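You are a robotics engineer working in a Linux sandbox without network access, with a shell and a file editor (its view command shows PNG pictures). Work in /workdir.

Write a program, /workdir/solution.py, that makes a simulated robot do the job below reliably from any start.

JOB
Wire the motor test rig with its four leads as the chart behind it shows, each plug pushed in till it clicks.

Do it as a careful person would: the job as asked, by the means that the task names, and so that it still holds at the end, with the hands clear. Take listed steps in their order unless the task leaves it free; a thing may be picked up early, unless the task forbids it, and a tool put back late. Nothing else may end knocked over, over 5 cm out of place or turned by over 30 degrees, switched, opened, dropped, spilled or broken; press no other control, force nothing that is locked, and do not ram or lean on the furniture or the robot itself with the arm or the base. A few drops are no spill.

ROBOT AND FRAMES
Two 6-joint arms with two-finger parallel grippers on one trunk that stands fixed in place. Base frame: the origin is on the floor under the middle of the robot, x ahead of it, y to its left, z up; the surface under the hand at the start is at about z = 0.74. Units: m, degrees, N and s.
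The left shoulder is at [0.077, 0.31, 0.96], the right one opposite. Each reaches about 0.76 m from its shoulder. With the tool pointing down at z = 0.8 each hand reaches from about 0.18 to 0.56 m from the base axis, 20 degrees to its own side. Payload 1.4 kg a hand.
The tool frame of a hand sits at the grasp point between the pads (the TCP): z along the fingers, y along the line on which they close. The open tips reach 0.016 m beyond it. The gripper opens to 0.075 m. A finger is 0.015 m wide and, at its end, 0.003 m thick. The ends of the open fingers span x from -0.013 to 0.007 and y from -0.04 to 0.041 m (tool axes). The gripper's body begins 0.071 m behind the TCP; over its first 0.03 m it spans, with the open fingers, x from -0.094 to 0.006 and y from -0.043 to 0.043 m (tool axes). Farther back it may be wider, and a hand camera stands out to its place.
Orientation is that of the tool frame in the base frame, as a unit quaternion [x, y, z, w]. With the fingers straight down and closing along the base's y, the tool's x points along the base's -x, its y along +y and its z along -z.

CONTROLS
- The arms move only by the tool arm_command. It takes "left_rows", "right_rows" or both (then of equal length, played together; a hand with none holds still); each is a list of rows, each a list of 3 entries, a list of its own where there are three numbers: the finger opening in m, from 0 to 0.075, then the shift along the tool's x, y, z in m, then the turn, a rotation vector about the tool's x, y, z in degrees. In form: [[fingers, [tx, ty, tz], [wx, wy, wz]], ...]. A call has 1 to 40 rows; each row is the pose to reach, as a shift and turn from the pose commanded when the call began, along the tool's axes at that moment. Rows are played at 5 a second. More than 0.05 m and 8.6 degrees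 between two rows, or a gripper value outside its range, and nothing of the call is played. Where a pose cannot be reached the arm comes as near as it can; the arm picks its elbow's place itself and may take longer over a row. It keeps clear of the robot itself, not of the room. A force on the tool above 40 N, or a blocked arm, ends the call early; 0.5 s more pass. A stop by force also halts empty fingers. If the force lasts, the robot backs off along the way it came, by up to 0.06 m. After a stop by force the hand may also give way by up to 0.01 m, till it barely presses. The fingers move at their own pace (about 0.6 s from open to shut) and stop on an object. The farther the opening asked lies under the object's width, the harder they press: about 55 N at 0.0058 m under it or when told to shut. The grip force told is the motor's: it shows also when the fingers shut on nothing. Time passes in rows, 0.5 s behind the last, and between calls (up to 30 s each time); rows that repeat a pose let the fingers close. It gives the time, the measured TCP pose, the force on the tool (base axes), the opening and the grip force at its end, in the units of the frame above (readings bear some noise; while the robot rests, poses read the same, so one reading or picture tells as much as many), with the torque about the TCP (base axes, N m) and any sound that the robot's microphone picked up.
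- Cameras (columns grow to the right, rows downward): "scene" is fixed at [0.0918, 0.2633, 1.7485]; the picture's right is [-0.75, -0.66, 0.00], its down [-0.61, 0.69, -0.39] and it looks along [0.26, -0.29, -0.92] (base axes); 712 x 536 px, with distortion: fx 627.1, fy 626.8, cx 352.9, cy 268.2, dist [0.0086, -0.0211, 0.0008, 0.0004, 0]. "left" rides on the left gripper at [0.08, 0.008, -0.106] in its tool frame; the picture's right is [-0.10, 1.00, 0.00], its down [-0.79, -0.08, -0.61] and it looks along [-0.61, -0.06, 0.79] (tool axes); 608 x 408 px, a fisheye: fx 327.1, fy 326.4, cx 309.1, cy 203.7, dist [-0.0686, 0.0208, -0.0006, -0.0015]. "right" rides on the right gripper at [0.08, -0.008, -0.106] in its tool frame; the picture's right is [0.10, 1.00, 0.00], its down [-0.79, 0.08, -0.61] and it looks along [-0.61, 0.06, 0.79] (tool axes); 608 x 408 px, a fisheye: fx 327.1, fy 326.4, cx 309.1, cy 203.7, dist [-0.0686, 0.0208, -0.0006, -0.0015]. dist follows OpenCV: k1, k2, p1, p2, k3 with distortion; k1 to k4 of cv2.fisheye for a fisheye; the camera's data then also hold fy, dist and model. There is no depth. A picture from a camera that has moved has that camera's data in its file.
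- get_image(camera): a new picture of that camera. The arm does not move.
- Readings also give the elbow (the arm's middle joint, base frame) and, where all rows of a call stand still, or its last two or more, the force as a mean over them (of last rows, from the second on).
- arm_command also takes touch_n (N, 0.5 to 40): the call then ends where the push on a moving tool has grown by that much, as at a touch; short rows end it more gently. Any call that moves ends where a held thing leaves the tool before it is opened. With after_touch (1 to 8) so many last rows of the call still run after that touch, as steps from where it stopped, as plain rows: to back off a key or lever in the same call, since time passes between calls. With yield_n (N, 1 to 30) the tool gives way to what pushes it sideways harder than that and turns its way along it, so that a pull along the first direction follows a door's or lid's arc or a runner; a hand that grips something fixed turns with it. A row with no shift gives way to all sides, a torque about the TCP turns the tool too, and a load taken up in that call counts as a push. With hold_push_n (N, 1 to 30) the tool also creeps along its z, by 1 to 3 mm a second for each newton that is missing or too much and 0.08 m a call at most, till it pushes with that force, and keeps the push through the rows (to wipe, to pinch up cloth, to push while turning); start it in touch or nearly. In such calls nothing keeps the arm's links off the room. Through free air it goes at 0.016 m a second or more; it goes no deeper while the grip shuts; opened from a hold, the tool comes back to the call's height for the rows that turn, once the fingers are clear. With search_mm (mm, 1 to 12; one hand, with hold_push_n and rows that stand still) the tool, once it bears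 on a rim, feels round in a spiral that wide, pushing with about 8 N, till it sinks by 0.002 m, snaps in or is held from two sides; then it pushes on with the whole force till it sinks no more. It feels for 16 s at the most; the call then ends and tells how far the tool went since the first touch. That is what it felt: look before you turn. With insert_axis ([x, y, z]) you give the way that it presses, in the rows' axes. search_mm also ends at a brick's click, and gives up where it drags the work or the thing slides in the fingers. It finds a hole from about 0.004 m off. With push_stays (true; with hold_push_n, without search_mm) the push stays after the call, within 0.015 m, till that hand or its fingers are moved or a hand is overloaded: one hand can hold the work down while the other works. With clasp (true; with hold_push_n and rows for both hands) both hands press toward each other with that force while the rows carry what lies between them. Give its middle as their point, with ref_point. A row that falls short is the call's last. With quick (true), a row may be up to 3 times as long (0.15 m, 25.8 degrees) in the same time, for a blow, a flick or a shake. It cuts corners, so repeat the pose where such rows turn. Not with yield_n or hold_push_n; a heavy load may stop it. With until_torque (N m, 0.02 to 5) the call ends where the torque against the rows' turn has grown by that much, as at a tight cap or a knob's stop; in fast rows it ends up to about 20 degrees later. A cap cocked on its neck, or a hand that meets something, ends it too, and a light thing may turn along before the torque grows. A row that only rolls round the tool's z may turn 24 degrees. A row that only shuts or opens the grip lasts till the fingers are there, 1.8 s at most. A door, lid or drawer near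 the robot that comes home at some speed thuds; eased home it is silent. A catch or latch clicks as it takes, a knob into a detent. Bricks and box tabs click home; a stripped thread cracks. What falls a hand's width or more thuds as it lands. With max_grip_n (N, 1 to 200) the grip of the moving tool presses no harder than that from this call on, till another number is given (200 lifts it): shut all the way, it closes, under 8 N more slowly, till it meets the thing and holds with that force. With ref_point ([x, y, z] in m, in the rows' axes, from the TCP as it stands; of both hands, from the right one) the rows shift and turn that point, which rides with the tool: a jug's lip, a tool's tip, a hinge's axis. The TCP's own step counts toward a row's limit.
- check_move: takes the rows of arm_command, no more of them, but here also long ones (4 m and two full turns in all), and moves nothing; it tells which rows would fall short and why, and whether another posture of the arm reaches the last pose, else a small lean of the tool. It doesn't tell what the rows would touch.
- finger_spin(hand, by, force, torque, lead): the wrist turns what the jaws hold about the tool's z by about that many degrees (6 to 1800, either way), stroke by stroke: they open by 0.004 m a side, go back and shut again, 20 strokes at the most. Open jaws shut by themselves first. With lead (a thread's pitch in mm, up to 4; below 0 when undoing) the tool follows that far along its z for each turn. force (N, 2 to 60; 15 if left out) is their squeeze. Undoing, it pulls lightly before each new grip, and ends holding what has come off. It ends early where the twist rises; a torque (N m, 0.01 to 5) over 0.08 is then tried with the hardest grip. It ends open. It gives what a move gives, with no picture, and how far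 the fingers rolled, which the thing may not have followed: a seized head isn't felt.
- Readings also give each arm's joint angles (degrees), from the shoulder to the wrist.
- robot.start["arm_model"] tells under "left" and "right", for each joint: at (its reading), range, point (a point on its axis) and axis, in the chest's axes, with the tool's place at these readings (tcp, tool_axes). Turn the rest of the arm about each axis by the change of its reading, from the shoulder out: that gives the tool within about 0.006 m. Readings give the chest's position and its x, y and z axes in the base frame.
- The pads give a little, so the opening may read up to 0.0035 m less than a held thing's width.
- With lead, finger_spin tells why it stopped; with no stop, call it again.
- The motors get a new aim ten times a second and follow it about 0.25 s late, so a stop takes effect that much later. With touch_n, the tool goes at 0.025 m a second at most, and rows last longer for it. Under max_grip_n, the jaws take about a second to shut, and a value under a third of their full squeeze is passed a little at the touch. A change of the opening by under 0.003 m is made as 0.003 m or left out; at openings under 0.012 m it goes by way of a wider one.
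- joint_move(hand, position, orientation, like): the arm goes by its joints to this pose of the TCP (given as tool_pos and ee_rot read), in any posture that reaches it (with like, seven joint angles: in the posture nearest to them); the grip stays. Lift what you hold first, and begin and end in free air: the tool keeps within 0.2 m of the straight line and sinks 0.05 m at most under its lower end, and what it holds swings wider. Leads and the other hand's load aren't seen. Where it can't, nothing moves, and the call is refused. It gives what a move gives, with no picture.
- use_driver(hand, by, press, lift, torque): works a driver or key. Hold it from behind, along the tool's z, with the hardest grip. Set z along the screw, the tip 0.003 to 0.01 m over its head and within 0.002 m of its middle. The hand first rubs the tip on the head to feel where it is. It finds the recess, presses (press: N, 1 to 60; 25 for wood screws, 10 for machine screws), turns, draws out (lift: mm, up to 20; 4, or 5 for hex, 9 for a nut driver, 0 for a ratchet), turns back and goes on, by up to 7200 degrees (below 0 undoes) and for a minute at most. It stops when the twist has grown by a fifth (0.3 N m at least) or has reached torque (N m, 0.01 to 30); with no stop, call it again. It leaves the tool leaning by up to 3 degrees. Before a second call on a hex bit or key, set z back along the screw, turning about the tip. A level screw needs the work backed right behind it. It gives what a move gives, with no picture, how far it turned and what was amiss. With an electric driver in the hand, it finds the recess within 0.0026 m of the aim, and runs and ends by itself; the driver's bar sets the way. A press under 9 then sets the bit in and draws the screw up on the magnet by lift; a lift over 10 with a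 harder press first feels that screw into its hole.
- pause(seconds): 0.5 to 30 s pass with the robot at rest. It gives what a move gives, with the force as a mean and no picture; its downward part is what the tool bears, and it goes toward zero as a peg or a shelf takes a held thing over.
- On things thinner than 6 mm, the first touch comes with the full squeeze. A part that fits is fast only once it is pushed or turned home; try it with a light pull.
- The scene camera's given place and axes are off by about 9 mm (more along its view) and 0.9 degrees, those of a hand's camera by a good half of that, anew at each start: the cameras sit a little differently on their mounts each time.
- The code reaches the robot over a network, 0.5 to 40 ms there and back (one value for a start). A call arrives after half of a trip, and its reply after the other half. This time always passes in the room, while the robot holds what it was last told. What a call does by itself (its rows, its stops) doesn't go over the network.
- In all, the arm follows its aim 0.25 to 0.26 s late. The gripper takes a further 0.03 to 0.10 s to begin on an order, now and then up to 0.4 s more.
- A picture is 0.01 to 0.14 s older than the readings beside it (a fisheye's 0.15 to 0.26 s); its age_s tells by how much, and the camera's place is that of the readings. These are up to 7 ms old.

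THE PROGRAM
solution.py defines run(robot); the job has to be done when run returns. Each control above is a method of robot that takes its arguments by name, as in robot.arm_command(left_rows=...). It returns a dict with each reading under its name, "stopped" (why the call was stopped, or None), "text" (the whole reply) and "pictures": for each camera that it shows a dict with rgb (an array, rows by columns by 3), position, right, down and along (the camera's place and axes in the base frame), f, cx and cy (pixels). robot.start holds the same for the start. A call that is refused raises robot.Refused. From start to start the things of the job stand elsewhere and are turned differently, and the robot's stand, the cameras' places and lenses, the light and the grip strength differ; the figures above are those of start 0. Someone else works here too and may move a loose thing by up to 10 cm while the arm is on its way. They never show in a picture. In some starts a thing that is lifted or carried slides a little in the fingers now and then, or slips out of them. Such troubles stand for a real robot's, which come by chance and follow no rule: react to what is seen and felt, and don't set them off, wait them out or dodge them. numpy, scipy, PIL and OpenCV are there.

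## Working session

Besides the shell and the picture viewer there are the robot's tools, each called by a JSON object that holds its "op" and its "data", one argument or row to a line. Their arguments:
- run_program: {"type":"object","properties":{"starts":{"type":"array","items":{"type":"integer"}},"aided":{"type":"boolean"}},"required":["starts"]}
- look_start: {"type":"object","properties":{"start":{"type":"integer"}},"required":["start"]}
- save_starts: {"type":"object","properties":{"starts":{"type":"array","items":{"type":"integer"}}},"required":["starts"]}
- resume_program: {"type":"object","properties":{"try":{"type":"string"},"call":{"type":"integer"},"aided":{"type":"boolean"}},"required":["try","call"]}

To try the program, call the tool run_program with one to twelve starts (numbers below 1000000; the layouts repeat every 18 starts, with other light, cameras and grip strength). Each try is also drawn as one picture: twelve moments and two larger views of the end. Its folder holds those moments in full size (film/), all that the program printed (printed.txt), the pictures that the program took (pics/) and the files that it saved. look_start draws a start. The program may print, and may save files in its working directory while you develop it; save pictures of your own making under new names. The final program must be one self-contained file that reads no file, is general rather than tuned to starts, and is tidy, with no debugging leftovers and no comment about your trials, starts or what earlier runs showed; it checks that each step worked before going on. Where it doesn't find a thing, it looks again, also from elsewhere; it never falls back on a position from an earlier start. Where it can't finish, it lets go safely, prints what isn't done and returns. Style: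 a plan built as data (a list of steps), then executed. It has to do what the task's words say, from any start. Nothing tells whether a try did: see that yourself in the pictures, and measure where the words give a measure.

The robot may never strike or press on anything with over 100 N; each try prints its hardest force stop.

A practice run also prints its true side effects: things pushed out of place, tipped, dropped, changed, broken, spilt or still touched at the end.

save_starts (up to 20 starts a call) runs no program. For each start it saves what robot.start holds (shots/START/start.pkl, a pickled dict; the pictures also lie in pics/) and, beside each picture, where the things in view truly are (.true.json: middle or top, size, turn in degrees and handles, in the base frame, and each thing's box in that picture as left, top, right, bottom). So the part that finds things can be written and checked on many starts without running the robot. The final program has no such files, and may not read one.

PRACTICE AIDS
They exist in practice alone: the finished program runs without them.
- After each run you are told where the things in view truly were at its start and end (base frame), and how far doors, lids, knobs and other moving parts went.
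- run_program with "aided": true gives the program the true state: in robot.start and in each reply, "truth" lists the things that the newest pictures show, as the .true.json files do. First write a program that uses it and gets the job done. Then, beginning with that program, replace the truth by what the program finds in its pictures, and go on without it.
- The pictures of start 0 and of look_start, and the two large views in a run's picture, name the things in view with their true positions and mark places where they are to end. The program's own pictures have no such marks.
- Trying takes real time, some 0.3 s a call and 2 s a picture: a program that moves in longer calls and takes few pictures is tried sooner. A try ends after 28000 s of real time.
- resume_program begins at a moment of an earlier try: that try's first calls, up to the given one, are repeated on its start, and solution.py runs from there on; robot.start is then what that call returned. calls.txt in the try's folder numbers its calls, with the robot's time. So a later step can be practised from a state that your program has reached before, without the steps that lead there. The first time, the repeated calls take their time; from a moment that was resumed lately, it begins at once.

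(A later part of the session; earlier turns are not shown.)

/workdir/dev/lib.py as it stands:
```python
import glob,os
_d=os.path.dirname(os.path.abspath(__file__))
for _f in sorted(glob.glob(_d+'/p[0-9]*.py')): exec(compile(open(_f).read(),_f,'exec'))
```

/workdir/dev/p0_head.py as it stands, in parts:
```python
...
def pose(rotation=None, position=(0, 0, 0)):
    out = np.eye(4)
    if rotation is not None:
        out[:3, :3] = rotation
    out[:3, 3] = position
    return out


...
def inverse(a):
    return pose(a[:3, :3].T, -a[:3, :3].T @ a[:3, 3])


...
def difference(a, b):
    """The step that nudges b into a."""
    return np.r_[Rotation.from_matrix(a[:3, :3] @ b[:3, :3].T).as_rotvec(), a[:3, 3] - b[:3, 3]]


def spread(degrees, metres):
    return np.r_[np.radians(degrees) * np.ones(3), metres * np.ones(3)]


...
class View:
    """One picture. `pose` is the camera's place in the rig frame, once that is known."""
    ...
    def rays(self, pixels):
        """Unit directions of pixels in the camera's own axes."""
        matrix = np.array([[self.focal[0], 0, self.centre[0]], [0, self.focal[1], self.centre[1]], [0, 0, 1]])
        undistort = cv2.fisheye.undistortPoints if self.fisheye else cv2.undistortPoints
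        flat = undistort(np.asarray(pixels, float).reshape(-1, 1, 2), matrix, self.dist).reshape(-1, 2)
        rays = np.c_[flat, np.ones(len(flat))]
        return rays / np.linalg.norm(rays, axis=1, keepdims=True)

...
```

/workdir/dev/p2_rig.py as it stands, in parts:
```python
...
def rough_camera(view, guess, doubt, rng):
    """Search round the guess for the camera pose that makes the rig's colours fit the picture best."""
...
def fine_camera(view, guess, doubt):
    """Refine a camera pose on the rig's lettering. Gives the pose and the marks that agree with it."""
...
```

View /workdir/start0/pics/000_scene.png

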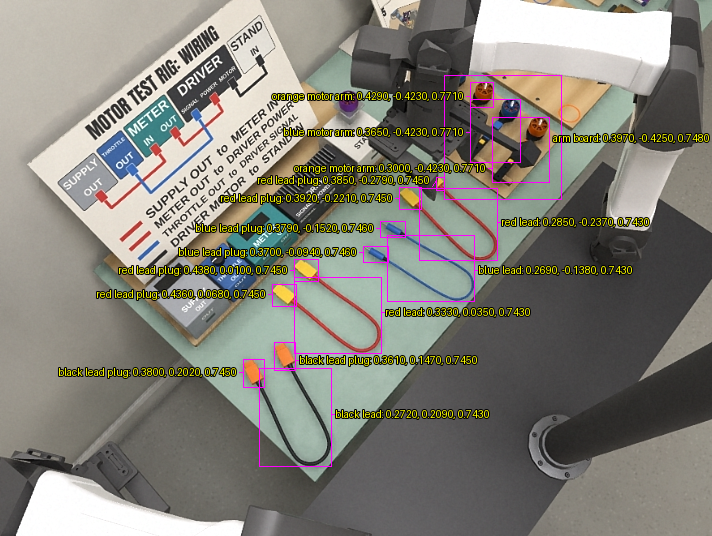

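```bash
cd /workdir; ls runs/005_start0/pics | head -100; cat shots/0/*scene*.true.json | head -60; cat dev/t5.py dev/t6.py
```

```text
000_left.json
000_left.png
000_right.json
000_right.png
000_scene.json
000_scene.png
003_right.json
003_right.png
006_right.json
006_right.png
008_right.json
008_right.png
010_right.json
010_right.png
013_right.json
013_right.png
015_right.json
015_right.png
017_right.json
017_right.png
022_right.json
022_right.png
027_right.json
027_right.png
031_right.json
031_right.png
036_right.json
036_right.png
040_right.json
040_right.png
045_right.json
045_right.png
050_right.json
050_right.png
054_right.json
054_right.png
059_right.json
059_right.png
064_right.json
064_right.png
068_right.json
068_right.png
073_right.json
073_right.png
078_right.json
078_right.png
082_right.json
082_right.png
143_left.json
143_left.png
145_left.json
145_left.png
150_left.json
150_left.png
152_left.json
152_left.png
155_left.json
155_left.png
157_left.json
157_left.png
159_left.json
159_left.png
161_left.json
161_left.png
164_left.json
164_left.png
168_left.json
168_left.png
172_left.json
172_left.png
177_left.json
177_left.png
181_left.json
181_left.png
186_left.json
186_left.png
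190_left.json
190_left.png
195_left.json
195_left.png
199_left.json
199_left.png
203_left.json
203_left.png
208_left.json
208_left.png
212_left.json
212_left.png
216_left.json
216_left.png
221_left.json
221_left.png
225_left.json
225_left.png
from lib import *
import pickle
np.set_printoptions(linewidth=200,suppress=True)
D=pickle.load(open('../runs/005_start0/log.pkl','rb')); s=D['start']
chest=pose(np.array(s['chest axes']).T,s['chest position'])
ch={h:Chain(s['arm_model'][h],chest) for h in ('left','right')}
prev={h:ch[h].rest for h in ch}; pc=dict(prev)
for e in D['log']:
    if e['kind']=='pic': continue
    h=e['side']; r=e['r']; T=pose(Rotation.from_quat(r[h+'_ee_rot']).as_matrix(),r[h+'_tool_pos'])
    q=np.array(r[h+'_joint angles'])[ch[h].moving]
    qc=ch[h].solve(e['cmd'],q)[0]
    if h=='right': print(e['kind'][0],e['tag'],r['time'],'dcmd',(qc-pc[h]).round(1),'err',(q-qc).round(1),(difference(T,e['cmd'])[3:]*1000).round(1),r[h+'_ft_force'])
    pc[h]=qc
from lib import *
import pickle
np.set_printoptions(linewidth=200,suppress=True)
D=pickle.load(open('../runs/005_start0/log.pkl','rb')); s=D['start']
chest=pose(np.array(s['chest axes']).T,s['chest position'])
ch={h:Chain(s['arm_model'][h],chest) for h in ('left','right')}
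for hh in ('right','left'):
  E=[];Tq=[]
  for e in D['log']:
    if e['kind']=='pic' or e['side']!=hh or e['tag']=='rand': continue
    h=e['side']; r=e['r']; T=pose(Rotation.from_quat(r[h+'_ee_rot']).as_matrix(),r[h+'_tool_pos'])
    q=np.array(r[h+'_joint angles'])[ch[h].moving]
    qc=ch[h].solve(e['cmd'],q)[0]; J=np.degrees(ch[h].forward(q)[1])
    E.append(np.radians(q-qc)); Tq.append(J.T@np.r_[r[h+'_wrist_torque'],r[h+'_ft_force']])
  E=np.array(E);Tq=np.array(Tq)
  for j in range(6):
    c=np.polyfit(E[:,j],Tq[:,j],1); print(hh,j,'kp',c[0].round(1),'zero at',np.degrees(-c[1]/c[0]).round(2),'res',np.std(Tq[:,j]-np.polyval(c,E[:,j])).round(3),'tau range',Tq[:,j].min().round(2),Tq[:,j].max().round(2))
P=[e for e in D['log'] if e['kind']=='pic']
ims=[e['r']['pictures'][e['side']]['rgb'][::-1,::-1,::-1] for e in P if e['tag'] in('fingers','side')]
ims=ims[:8]+ims[8::2]+ims[-1:]
cv2.imwrite('../view/a.png',np.clip(np.vstack([np.hstack(ims[k:k+3]) for k in (0,3,6,9)])*1.3,0,255))cat: 'shots/0/*scene*.true.json': No such file or directory
```

```bash
cd /workdir; find shots/0 -type f; ls pics | head; python -c "
import json,glob
f=glob.glob('shots/0/pics/*scene*.true.json')[0]
print(json.dumps(json.load(open(f)))[:2500])"; cd dev; python - <<'E'
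from lib import *
import pickle
D=pickle.load(open('../runs/005_start0/log.pkl','rb'))
P=[e for e in D['log'] if e['kind']=='pic']
print([(i,e['tag'],e['side']) for i,e in enumerate(P)])
ims=[P[i]['r']['pictures'][P[i]['side']]['rgb'][::-1,::-1,::-1] for i in (1,4,6,7,8,9)]
cv2.imwrite('../view/a.png',np.clip(np.vstack([np.hstack(ims[k:k+3]) for k in (0,3)])*1.2,0,255))
E
```

```text
shots/0/start.pkl
shots/0/pics/000_scene.png
shots/0/pics/000_left.json
shots/0/pics/000_left.png
shots/0/pics/000_scene.json
shots/0/pics/000_scene.true.json
shots/0/pics/000_right.true.json
shots/0/pics/000_right.png
shots/0/pics/000_left.true.json
shots/0/pics/000_right.json
{"time_s": 0.0, "things": [{"name": "red lead", "centre": [0.333, 0.035, 0.743], "corners": [[0.414, 0.067, 0.745], [0.271, 0.054, 0.743], [0.273, 0.01, 0.743], [0.417, 0.009, 0.745]], "top_z": 0.745, "box": [294, 277, 381, 353]}, {"name": "red lead plug", "centre": [0.436, 0.068, 0.745], "size": [0.021, 0.011, 0.046], "yaw": -87.0, "tilt": 90, "foot_top_z": [0.74, 0.751], "box": [272, 284, 296, 306]}, {"name": "red lead plug", "centre": [0.438, 0.01, 0.745], "size": [0.021, 0.011, 0.046], "yaw": -87.0, "tilt": 90, "foot_top_z": [0.74, 0.751], "box": [294, 259, 318, 281]}, {"name": "red lead", "centre": [0.285, -0.237, 0.743], "corners": [[0.228, -0.207, 0.743], [0.222, -0.251, 0.743], [0.363, -0.276, 0.745], [0.37, -0.218, 0.745]], "top_z": 0.745, "box": [419, 188, 497, 260]}, {"name": "red lead plug", "centre": [0.392, -0.221, 0.745], "size": [0.021, 0.011, 0.046], "yaw": -97.0, "tilt": 90, "foot_top_z": [0.74, 0.751], "box": [399, 187, 421, 209]}, {"name": "red lead plug", "centre": [0.385, -0.279, 0.745], "size": [0.021, 0.011, 0.046], "yaw": -97.0, "tilt": 90, "foot_top_z": [0.74, 0.751], "box": [436, 177, 444,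 190]}, {"name": "blue lead", "centre": [0.269, -0.138, 0.743], "corners": [[0.347, -0.098, 0.746], [0.204, -0.128, 0.742], [0.209, -0.167, 0.742], [0.355, -0.155, 0.746]], "top_z": 0.746, "box": [387, 235, 474, 301]}, {"name": "blue lead plug", "centre": [0.37, -0.094, 0.746], "size": [0.012, 0.012, 0.05], "yaw": -82.0, "tilt": 90, "foot_top_z": [0.74, 0.752], "box": [363, 246, 388, 262]}, {"name": "blue lead plug", "centre": [0.379, -0.152, 0.746], "size": [0.012, 0.012, 0.05], "yaw": -82.0, "tilt": 90, "foot_top_z": [0.74, 0.752], "box": [380, 221, 405, 237]}, {"name": "black lead", "centre": [0.272, 0.209, 0.743], "corners": [[0.222, 0.251, 0.743], [0.207, 0.209, 0.743], [0.34, 0.155, 0.745], [0.359, 0.209, 0.745]], "top_z": 0.745, "box": [259, 368, 331, 466]}, {"name": "black lead plug", "centre": [0.38, 0.202, 0.745], "size": [0.021, 0.011, 0.046], "yaw": -110.0, "tilt": 90, "foot_top_z": [0.74, 0.751], "box": [243, 359, 264, 387]}, {"name": "black lead plug", "centre": [0.361, 0.147, 0.745], "size": [0.021, 0.011, 0.046], "yaw": -109.0, "tilt": 90, "foot_top_z": [0.74, 0.751], "box": [274, 342, 295, 370]}, {"name": "arm board", "centre": [0.397, -0.425, 0.748], "size": [0.18, 0.27, 0.017], "yaw": -90.0, "tilt": 0, "foot_top_z": [0.74, 0.757], "box": [444, 75, 561, 199]}, {"name": "orange motor arm", "centre": [0.3, -0.423, 0.771], "size":
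[(0, 'far', 'right'), (1, 'fingers', 'right'), (2, 'fingers', 'right'), (3, 'fingers', 'right'), (4, 'fingers', 'right'), (5, 'fingers', 'right'), (6, 'fingers', 'right'), (7, 'rand', 'right'), (8, 'rand', 'right'), (9, 'rand', 'right'), (10, 'rand', 'right'), (11, 'rand', 'right'), (12, 'rand', 'right'), (13, 'rand', 'right'), (14, 'rand', 'right'), (15, 'rand', 'right'), (16, 'rand', 'right'), (17, 'rand', 'right'), (18, 'rand', 'right'), (19, 'rand', 'right'), (20, 'rand', 'right'), (21, 'side', 'left'), (22, 'side', 'left'), (23, 'far', 'left'), (24, 'fingers', 'left'), (25, 'fingers', 'left'), (26, 'fingers', 'left'), (27, 'fingers', 'left'), (28, 'fingers', 'left'), (29, 'fingers', 'left'), (30, 'rand', 'left'), (31, 'rand', 'left'), (32, 'rand', 'left'), (33, 'rand', 'left'), (34, 'rand', 'left'), (35, 'rand', 'left'), (36, 'rand', 'left'), (37, 'rand', 'left'), (38, 'rand', 'left'), (39, 'rand', 'left'), (40, 'rand', 'left'), (41, 'rand', 'left'), (42, 'rand', 'left'), (43, 'rand', 'left')][ WARN:0@0.284] global loadsave.cpp:1063 imwrite_ Unsupported depth image for selected encoder is fallbacked to CV_8U.
```

View /workdir/view/a.png

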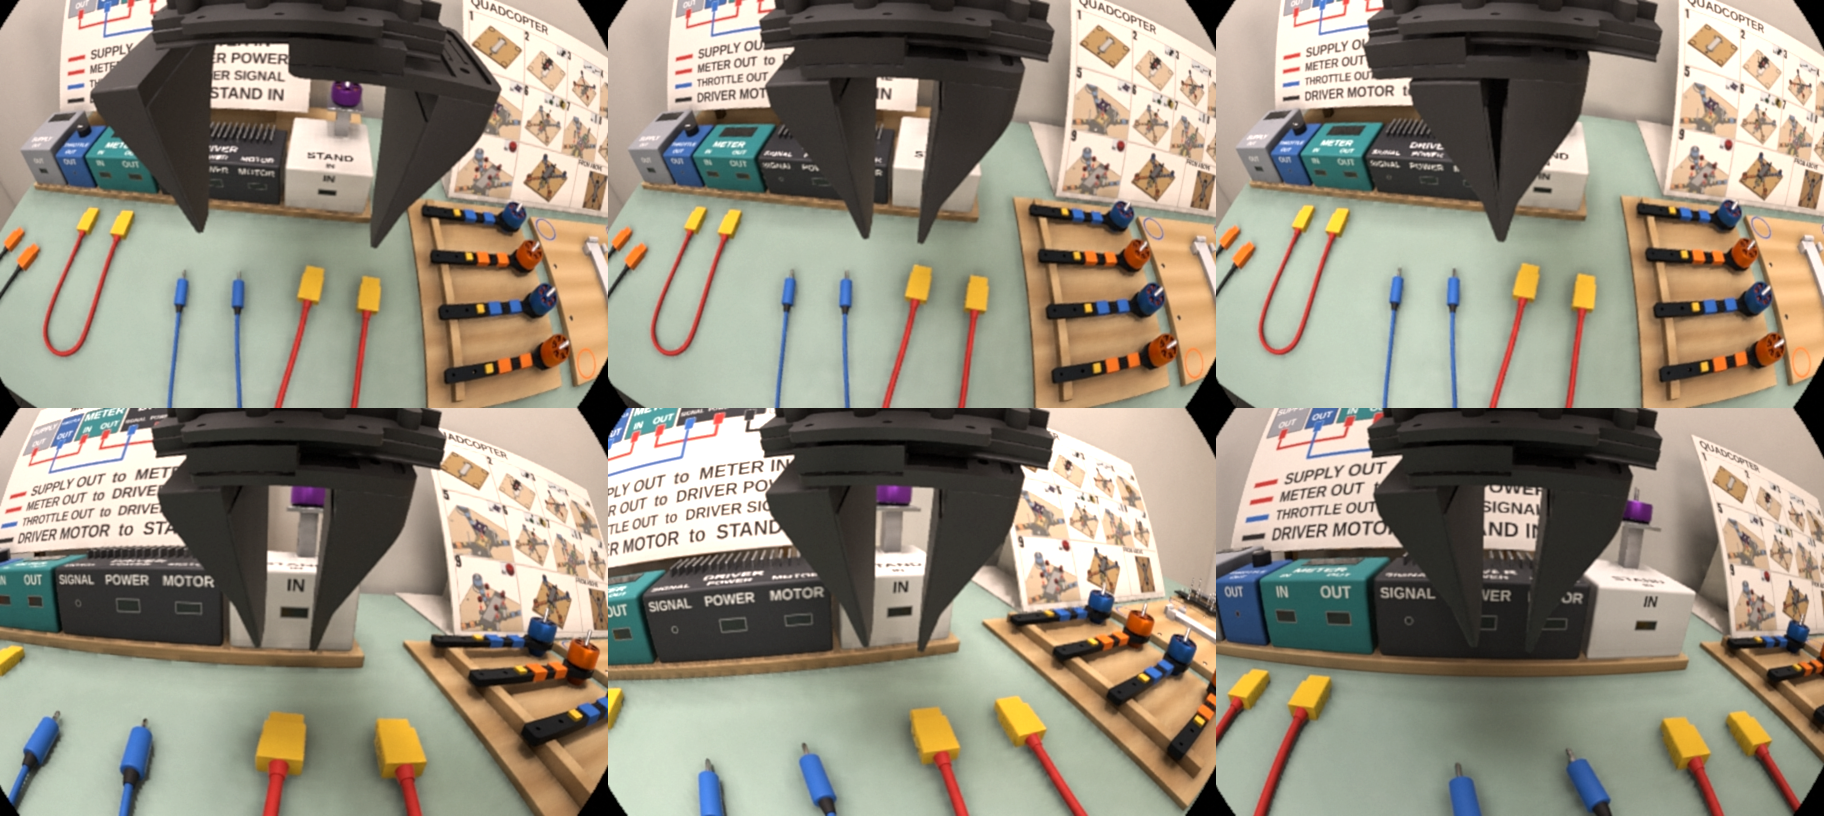

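```bash
cd /workdir/dev; cat t4.py t7.py; python - <<'E'
import pickle,json
D=pickle.load(open('../runs/005_start0/log.pkl','rb'))
print(json.dumps(D['start']['arm_model']['right']))
print(D['start'].keys())
print(D['log'][5]['r'].get('text'))
print([e for e in D['log'] if e['kind']=='move'][3]['r']['text'])
E
```

```text
from lib import *
import pickle
s=pickle.load(open('../shots/0/start.pkl','rb'))
L=pickle.load(open('../runs/004_start0/log.pkl','rb'))
chest=pose(np.array(s['chest axes']).T,s['chest position'])
ch={h:Chain(s['arm_model'][h],chest) for h in ('left','right')}
for e in L:
    h=e['side']; r=e['state']; T=pose(Rotation.from_quat(r[h+'_ee_rot']).as_matrix(),r[h+'_tool_pos'])
    q=np.array(r[h+'_joint angles'])[ch[h].moving]
    d=difference(T,ch[h].forward(q)[0])
    v=View(e['r']['pictures'][h]); M=inverse(T)@v.reported
    print(h,np.degrees(d[:3]).round(2),(d[3:]*1000).round(1),(ch[h].solve(T,q)[0]-q).round(2),(M[:3,3]*1000).round(1),Rotation.from_matrix(M[:3,:3]).as_rotvec(degrees=True).round(1))
from lib import *
import pickle
from scipy.optimize import least_squares
np.set_printoptions(linewidth=200,suppress=True)
D=pickle.load(open('../runs/005_start0/log.pkl','rb')); s=D['start']
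chest=pose(np.array(s['chest axes']).T,s['chest position'])
ch={h:Chain(s['arm_model'][h],chest) for h in ('left','right')}
for hh in ('right','left'):
  rows=[]
  for e in D['log']:
    if e['kind']=='pic' or e['side']!=hh or e['tag']=='rand': continue
    h=e['side']; r=e['r']; T=pose(Rotation.from_quat(r[h+'_ee_rot']).as_matrix(),r[h+'_tool_pos'])
    q=np.array(r[h+'_joint angles'])[ch[h].moving]
    qc=ch[h].solve(e['cmd'],q)[0]; J=np.degrees(ch[h].forward(q)[1])
    rows.append((np.radians(q-qc),J,np.array(r[h+'_wrist_torque']),np.array(r[h+'_ft_force']),T))
  def res(x):
    o=[]
    for E,J,M,F,T in rows:
        w=np.linalg.solve(J.T,x[:6]*(E-np.radians(x[6:12])))
        o.append(np.r_[(w[3:]-F)/0.6,(w[:3]+np.cross(T[:3,:3]@x[12:15],w[3:])-M)/0.05])
    return np.array(o)
  r=least_squares(lambda x:res(x).ravel(),np.r_[80,80,80,10,10,10,np.zeros(9)]); print(r.x.round(3),res(r.x).std(0).round(2))
  def res2(x):
    o=[]
    for E,J,M,F,T in rows:
        tau=x[:6]*(E-np.radians(x[6:12]))
        o.append((np.linalg.lstsq(J[3:].T,tau,rcond=None)[0]-F)/0.6)
    return np.array(o)
  r=least_squares(lambda x:res2(x).ravel(),np.r_[80,80,80,10,10,10,np.zeros(6)]); print('lstsq force',r.x.round(3),res2(r.x).std(0).round(2))
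  for E,J,M,F,T in rows[10:60:6]: print(np.degrees(E).round(1),M,F,(J[3:].T@F).round(2),(J[:3].T@M).round(2))
{"at": [27.71, 10.5, 0.0, 82.84, 86.59, 89.27, 26.89], "range": [[-148.0, 173.0], [-88.0, 118.0], [0.0, 0.0], [2.0, 175.0], [-88.0, 88.0], [2.0, 178.0], [-118.0, 118.0]], "point": [[0.06, -0.3, -0.0409], [0.0777, -0.2907, 0.0], [0.0777, -0.2907, 0.0], [0.1203, -0.2683, 0.2596], [0.3399, -0.153, 0.3052], [0.375, -0.1346, 0.2312], [0.3398, -0.1525, 0.1959]], "axis": [[0.0, 0.0, 1.0], [-0.4649, 0.8853, 0.0], [0.0, 0.0, 0.0], [-0.4649, 0.8853, 0.0], [-0.4649, 0.8853, 0.0], [-0.8853, -0.4649, -0.0011], [-0.005, 0.0118, -0.9999]], "slides": [false, false, false, false, false, false, false], "tcp": [0.2952, -0.1516, 0.0651], "tool_axes": [[-0.9999, -0.0142, 0.0048], [-0.0141, 0.9998, 0.0118], [-0.005, 0.0118, -0.9999]]}
dict_keys(['stopped', 'text', 'time', 'left_tool_pos', 'left_ee_rot', 'left_ft_force', 'left_wrist_torque', 'left_opening', 'left_gripper_force', 'left_joint angles', 'left_elbow', 'right_tool_pos', 'right_ee_rot', 'right_ft_force', 'right_wrist_torque', 'right_opening', 'right_gripper_force', 'right_joint angles', 'right_elbow', 'chest position', 'chest axes', 'pictures', 'arm_model'])
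time: 7.5
left_tool_pos: [0.3014, 0.3537, 0.9511]
left_ee_rot: [0.002, 0.997, 0.002, 0.079]
left_ft_force: [4.7, 2.1, 2.7]
left_mean force: [4.95, 1.65, 1.86]
left_wrist_torque: [0.04, 0.11, -0.03]
left_opening: 0.0749
left_gripper_force: 0.0
left_joint angles: [-11.6, -3.9, 0.0, 114.1, 60.9, 88.4, -11.7]
left_elbow: [0.0619, 0.3, 1.223]
right_tool_pos: [0.327, -0.2012, 0.929]
right_ee_rot: [0.002, 0.999, -0.003, 0.049]
right_ft_force: [-7.0, -2.4, -2.0]
right_mean force: [-6.67, -1.51, -2.55]
right_wrist_torque: [-0.03, -0.05, 0.0]
right_opening: 0.0502
right_gripper_force: 0.1
right_joint angles: [18.7, 8.1, 0.0, 106.9, 59.8, 92.1, 18.8]
right_elbow: [0.1141, -0.2818, 1.2209]
right joints allow a turn about the tool's z of: [100.0, -140.0]
chest position: [0.0001, -0.0001, 0.96]
chest axes: [[1.0, 0.0, 0.0], [0.0, 1.0, 0.0], [0.0, 0.0, 1.0]]
time: 7.5
left_tool_pos: [0.3014, 0.3537, 0.9511]
left_ee_rot: [0.002, 0.997, 0.002, 0.079]
left_ft_force: [4.7, 2.1, 2.7]
left_mean force: [4.95, 1.65, 1.86]
left_wrist_torque: [0.04, 0.11, -0.03]
left_opening: 0.0749
left_gripper_force: 0.0
left_joint angles: [-11.6, -3.9, 0.0, 114.1, 60.9, 88.4, -11.7]
left_elbow: [0.0619, 0.3, 1.223]
right_tool_pos: [0.327, -0.2012, 0.929]
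right_ee_rot: [0.002, 0.999, -0.003, 0.049]
right_ft_force: [-7.0, -2.4, -2.0]
right_mean force: [-6.67, -1.51, -2.55]
right_wrist_torque: [-0.03, -0.05, 0.0]
right_opening: 0.0502
right_gripper_force: 0.1
right_joint angles: [18.7, 8.1, 0.0, 106.9, 59.8, 92.1, 18.8]
right_elbow: [0.1141, -0.2818, 1.2209]
right joints allow a turn about the tool's z of: [100.0, -140.0]
chest position: [0.0001, -0.0001, 0.96]
chest axes: [[1.0, 0.0, 0.0], [0.0, 1.0, 0.0], [0.0, 0.0, 1.0]]
```

```bash
cd /workdir/dev; cat t_rig.py; cat > t8.py <<'E'
from lib import *
import pickle
np.set_printoptions(linewidth=200,suppress=True)
D=pickle.load(open('../runs/005_start0/log.pkl','rb')); s=D['start']
P=[e for e in D['log'] if e['kind']=='pic']
O=pose(None,[0.487,-0.035,0.74]); rng=np.random.default_rng(0)
out=[]
for i,e in enumerate(P):
    h=e['side']; v=View(e['r']['pictures'][h])
    m=np.ones(v.grey.shape,np.uint8)
    op=e['state'][h+'_opening']
    w=int(op*1900)
    c=300 if h=='right' else 300
    poly=np.array([[140-w//2,0],[460+w//2,0],[440+w,100],[340+w//2,245],[250-w//2,245],[150-w,100]])
    cv2.fillPoly(m,[np.array([607,407])-poly],0)
    v.free&=~((m==0)&(cv2.dilate((v.grey<62).astype(np.uint8),np.ones((3,3)))>0)) if 0 else m>0
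    g=inverse(O)@v.reported
    c=rough_camera(v,g,spread(3,0.02),rng)
    c,ag=fine_camera(v,c,spread(2,0.015))
    d=difference(c,g)
    print(i,h,e['tag'],len(ag),np.degrees(d[:3]).round(1),(d[3:]*1000).round(1))
    out.append((c,len(ag)))
pickle.dump(out,open('poses005.pkl','wb'))
E
python t8.py
```

```text
from lib import *
import pickle,time
L=pickle.load(open('../runs/004_start0/log.pkl','rb'))
rng=np.random.default_rng(0)
out=[]
for k,e in enumerate(L):
    v=View(e['r']['pictures'][e['side']])
    m=np.zeros(v.grey.shape,np.uint8)
    for poly in ([(205,240),(90,100),(160,0),(450,0),(500,95),(380,250),(385,70),(212,55)],):
        P=np.array(poly); P=np.array([607,407])-P if e['side']=='right' else np.c_[P[:,0]+15,407-P[:,1]]
        cv2.fillPoly(m,[P],1)
    v.free&=m==0
    g=pose(None,[-0.487,0.035,-0.74])@v.reported
    t=time.time(); c=rough_camera(v,g,spread(3.5,0.018),rng); t1=time.time()
    f,a=fine_camera(v,c,spread(3,0.01)); t2=time.time()
    err=[np.linalg.norm(v.project(m.middle,f)-p) for m,p in a]
    d=difference(f,g);d2=difference(f,c)
    print(k,len(a),''.join(m.face[0] for m,_ in a),np.round(np.sqrt(np.mean(np.square(err))),2),np.degrees(d[:3]).round(1),(d[3:]*1000).round(1),'|',np.degrees(d2[:3]).round(1),(d2[3:]*1000).round(1),round(t1-t,2),round(t2-t1,2))
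    v.pose=f; v.coarse=c; out.append(v)
pickle.dump([(v.pose) for v in out],open('poses004.pkl','wb'))

T=[]
for v in out[:12]:
    im=v.rgb.copy()
    for u in v.project(rig_colours()[0],v.coarse): cv2.circle(im,tuple(np.rint(u).astype(int)),1,(255,0,255),-1)
    im[~v.free]*=0.5
    T.append(im[::-1,::-1,::-1])
cv2.imwrite('../view/a.png',np.vstack([np.hstack(T[k:k+3]) for k in (0,3,6,9)]).astype(np.uint8))
0 right far 0 [-0.4  1.9  1.2] [  8.9 -24.9   0.8]
1 right fingers 0 [-0.5  2.  -0.3] [ -3.9 -31.2  10.4]
2 right fingers 0 [-0.9  1.8 -0.1] [ -5.1 -32.1  13.8]
3 right fingers 0 [-1.2  3.2 -0.2] [  6.5 -20.7  15.2]
4 right fingers 4 [-1.4  2.2 -0.2] [  5.6 -15.3   8.3]
5 right fingers 7 [-1.5  0.1  0.1] [ -2.2 -17.5   0.5]
6 right fingers 10 [-1.1 -0.1  0.1] [ -1.1 -17.3  -3.5]
7 right rand 11 [-0.9 -0.1 -0.3] [ -3.2 -16.3  -3.7]
8 right rand 6 [-1.3 -0.2 -0.8] [ -3.6 -16.8  -4.7]
9 right rand 6 [-1.5 -0.3 -0.6] [ -1.5 -19.1  -5.2]
10 right rand 6 [-2.   1.2 -0.4] [  1.3 -20.4  -0.2]
11 right rand 4 [-2.2  0.8 -2.2] [ -7.7 -10.6   0.7]
12 right rand 0 [-0.9  0.3  0.4] [  2.7 -22.5  -5.1]
13 right rand 5 [-1.8  1.9 -0.2] [  2.2 -20.2   3.3]
14 right rand 6 [-2.   0.4 -0.3] [ -2.5 -18.1  -4.7]
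15 right rand 0 [-0.1  1.9  0.7] [  8.6 -21.1  -4.1]
16 right rand 5 [-1.3  0.8 -0.2] [  1.8 -18.4  -0.1]
17 right rand 10 [-1.2  0.2 -0.1] [ -4.7 -18.6  -3.6]
18 right rand 7 [-1.  -0.2 -0.2] [ -1.  -17.3  -5.4]
19 right rand 10 [-2.5 -0.7 -2.2] [  2.6 -12.9  -7.6]
20 right rand 5 [-2.4 -0.7 -2.5] [  2.8 -11.7  -7.7]
21 left side 10 [ 1.  -5.2 -3.1] [-4.6 -9.6  2.9]
22 left side 10 [ 1.  -5.2 -3.6] [ -5.7 -11.2   2.6]
23 left far 0 [ 2.5 -0.9 -3.1] [-1.9 -0.9  9.7]
24 left fingers 0 [ 1.  -1.  -5.2] [-1.6 30.5 13. ]
25 left fingers 0 [ 1.2 -0.6 -4.4] [-0.8 13.1  9.7]
26 left fingers 0 [ 2.5 -1.1 -3.6] [-10.    4.   16.2]
27 left fingers 3 [ 1.8 -1.  -4.6] [-4.9  4.3 14.6]
28 left fingers 7 [ 1.8 -2.9 -4.6] [-3.6 -3.  -2.7]
29 left fingers 10 [ 1.8 -2.9 -4.6] [-3.2 -3.  -2.6]
30 left rand 5 [ 3.1 -2.5 -1.8] [ -9.4 -15.2   4.4]
31 left rand 11 [ 2.9 -4.  -3.5] [-9.2 -9.7 -6.3]
32 left rand 12 [ 3.  -3.3 -2.2] [-11.8 -16.8  -1.6]
33 left rand 0 [ 2.9 -3.4 -2.5] [-16.4   3.3   1.2]
34 left rand 7 [ 2.6 -2.7 -2.1] [ -8.3 -14.6   3.5]
35 left rand 4 [ 2.7 -0.1 -2.2] [ -5.7 -16.9  10.8]
36 left rand 8 [ 3.2 -4.1 -2.5] [-15.2 -15.4  -4.7]
37 left rand 3 [ 3.3 -2.6 -1.1] [-11.7 -14.9   6.7]
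38 left rand 4 [ 2.7 -1.6 -1.8] [ -9.5 -16.9   6.2]
39 left rand 4 [ 3.  -2.1 -1.7] [-10.7 -16.2   6.7]
40 left rand 9 [ 3.2 -3.8 -2.8] [ -6.2 -11.9  -4.2]
41 left rand 5 [ 2.5 -4.7 -2. ] [-12.1 -14.7  -4.2]
42 left rand 9 [ 2.9 -4.  -3.3] [-10.9 -10.9  -5.6]
43 left rand 7 [ 2.9 -3.8 -2.9] [-11.6  -8.9  -1.4]
```

```bash
cd /workdir/dev; cat > t9.py <<'E'
from lib import *
import pickle
D=pickle.load(open('../runs/005_start0/log.pkl','rb'))
P=[e for e in D['log'] if e['kind']=='pic']
T=[]
for i in (1,3):
    im=P[i]['r']['pictures']['right']['rgb'][::-1,::-1,::-1].astype(np.float32)
    im=255*(im/255)**0.5
    im=cv2.resize(im[:260,70:530],None,fx=3.5,fy=3.5,interpolation=cv2.INTER_CUBIC)
    for u in range(80,530,20):
        cv2.putText(im,str(u),(int((u-70+.5)*3.5)-12,900),0,0.45,(0,0,255),1)
        for v in range(0,260,20): cv2.circle(im,(int((u-70+.5)*3.5),int((v+.5)*3.5)),1,(0,0,255),-1)
    for v in range(0,260,20): cv2.putText(im,str(v),(0,int((v+.5)*3.5)+4),0,0.45,(0,0,255),1)
    T.append(im); print(P[i]['state']['right_opening'])
cv2.imwrite('../view/a.png',np.clip(np.vstack(T),0,255).astype(np.uint8))
E
python t9.py
```

```text
0.0749
0.035
```

View /workdir/view/a.png

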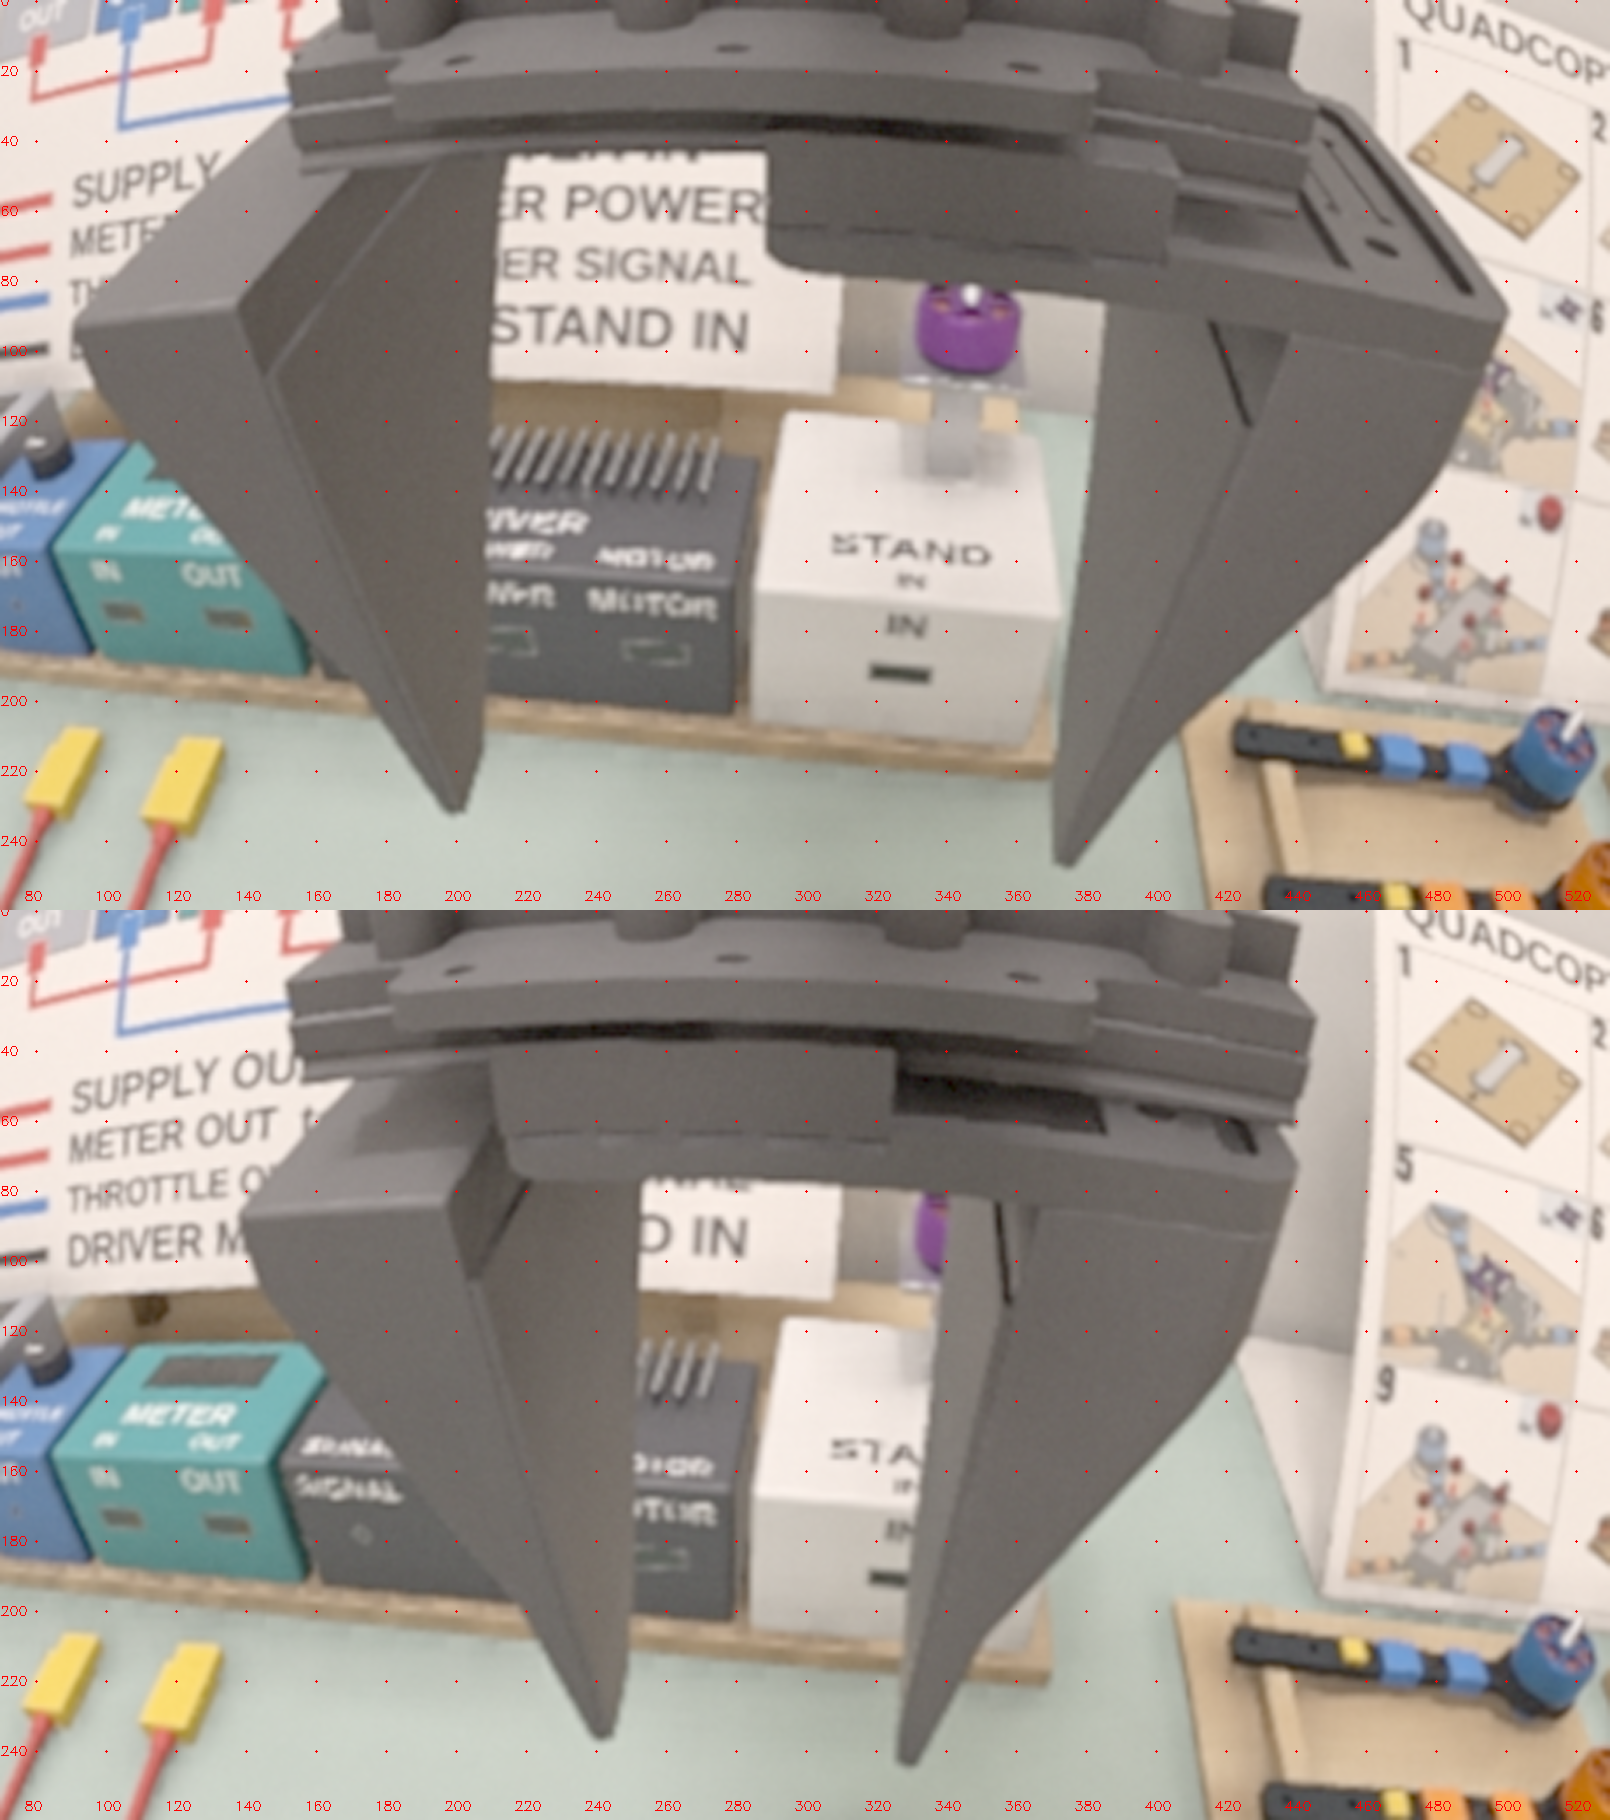

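```bash
cd /workdir/dev; cat > t10.py <<'E'
from lib import *
import pickle
np.set_printoptions(linewidth=200,suppress=True)
D=pickle.load(open('../runs/005_start0/log.pkl','rb'))
P=[e for e in D['log'] if e['kind']=='pic']
e=P[1]; v=View(e['r']['pictures']['right']); r=e['state']
T=pose(Rotation.from_quat(r['right_ee_rot']).as_matrix(),r['right_tool_pos']); M=inverse(T)@v.reported
print(M.round(4))
pts={'L tip outer':(1,(196.5,231),(238,235.5)),'L tip inner':(1,(202.5,231.5),(244.5,235.5)),'L front':(1,(207.5,212),(249,217)),'L sh outer':(1,(91,94),(138,88)),'L sh inner':(1,(137,89),(196,84)),
'R tip outer':(-1,(376.5,247),(331.5,244)),'R tip inner':(-1,(370.5,246),(325.5,243)),'R front':(-1,(370,226),(326.5,223)),'R bend2':(-1,(481,141),(421,131)),'R sh':(-1,(500,89),(440,73)),'R rack':(-1,(289,73),(215,72)),'R seam':(-1,(495,106),(433,92)),'L inner seam':(1,(147,106),(205,105))}
for k,(s,a,b) in pts.items():
    d=v.rays(np.array([607,407])-np.array([a,b]))@M[:3,:3].T
    base=np.array([0,s*(0.0749-0.035)/2,0])
    t,res,*_=np.linalg.lstsq(np.c_[d[0],-d[1]],base,rcond=None)
    print(k,((M[:3,3]+d[0]*t[0]-[0,s*0.0749/2,0])*1000).round(1),np.sqrt(res)*1000)
E
python t10.py
```

```text
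[[ 0.0983 -0.7878 -0.608   0.079 ]
 [ 0.9951  0.0775  0.0602 -0.008 ]
 [-0.0003 -0.611   0.7916 -0.1056]
 [ 0.      0.      0.      1.    ]]
L tip outer [ 6.6  8.2 15.4] [0.02351983]
L tip inner [ 6.3  5.3 15.7] [0.18444262]
L front [-2.5  4.4 12.4] [0.57455206]
L sh outer [  7.   29.  -61.4] [0.16405882]
L sh inner [  6.8   9.7 -61.1] [0.31237936]
R tip outer [ 6.4  2.1 15.9] [0.02268642]
R tip inner [ 5.8  4.7 16.5] [0.05987135]
R front [-4.4  4.8 15.7] [0.10354917]
R bend2 [  9.1 -17.9 -51.5] [0.14418716]
R sh [  2.9 -21.  -67.3] [0.60091355]
R rack [  5.5  39.  -64.1] [0.23169716]
R seam [  7.1 -18.8 -63.5] [0.32705656]
L inner seam [  6.5   8.3 -54.2] [0.29013813]
```

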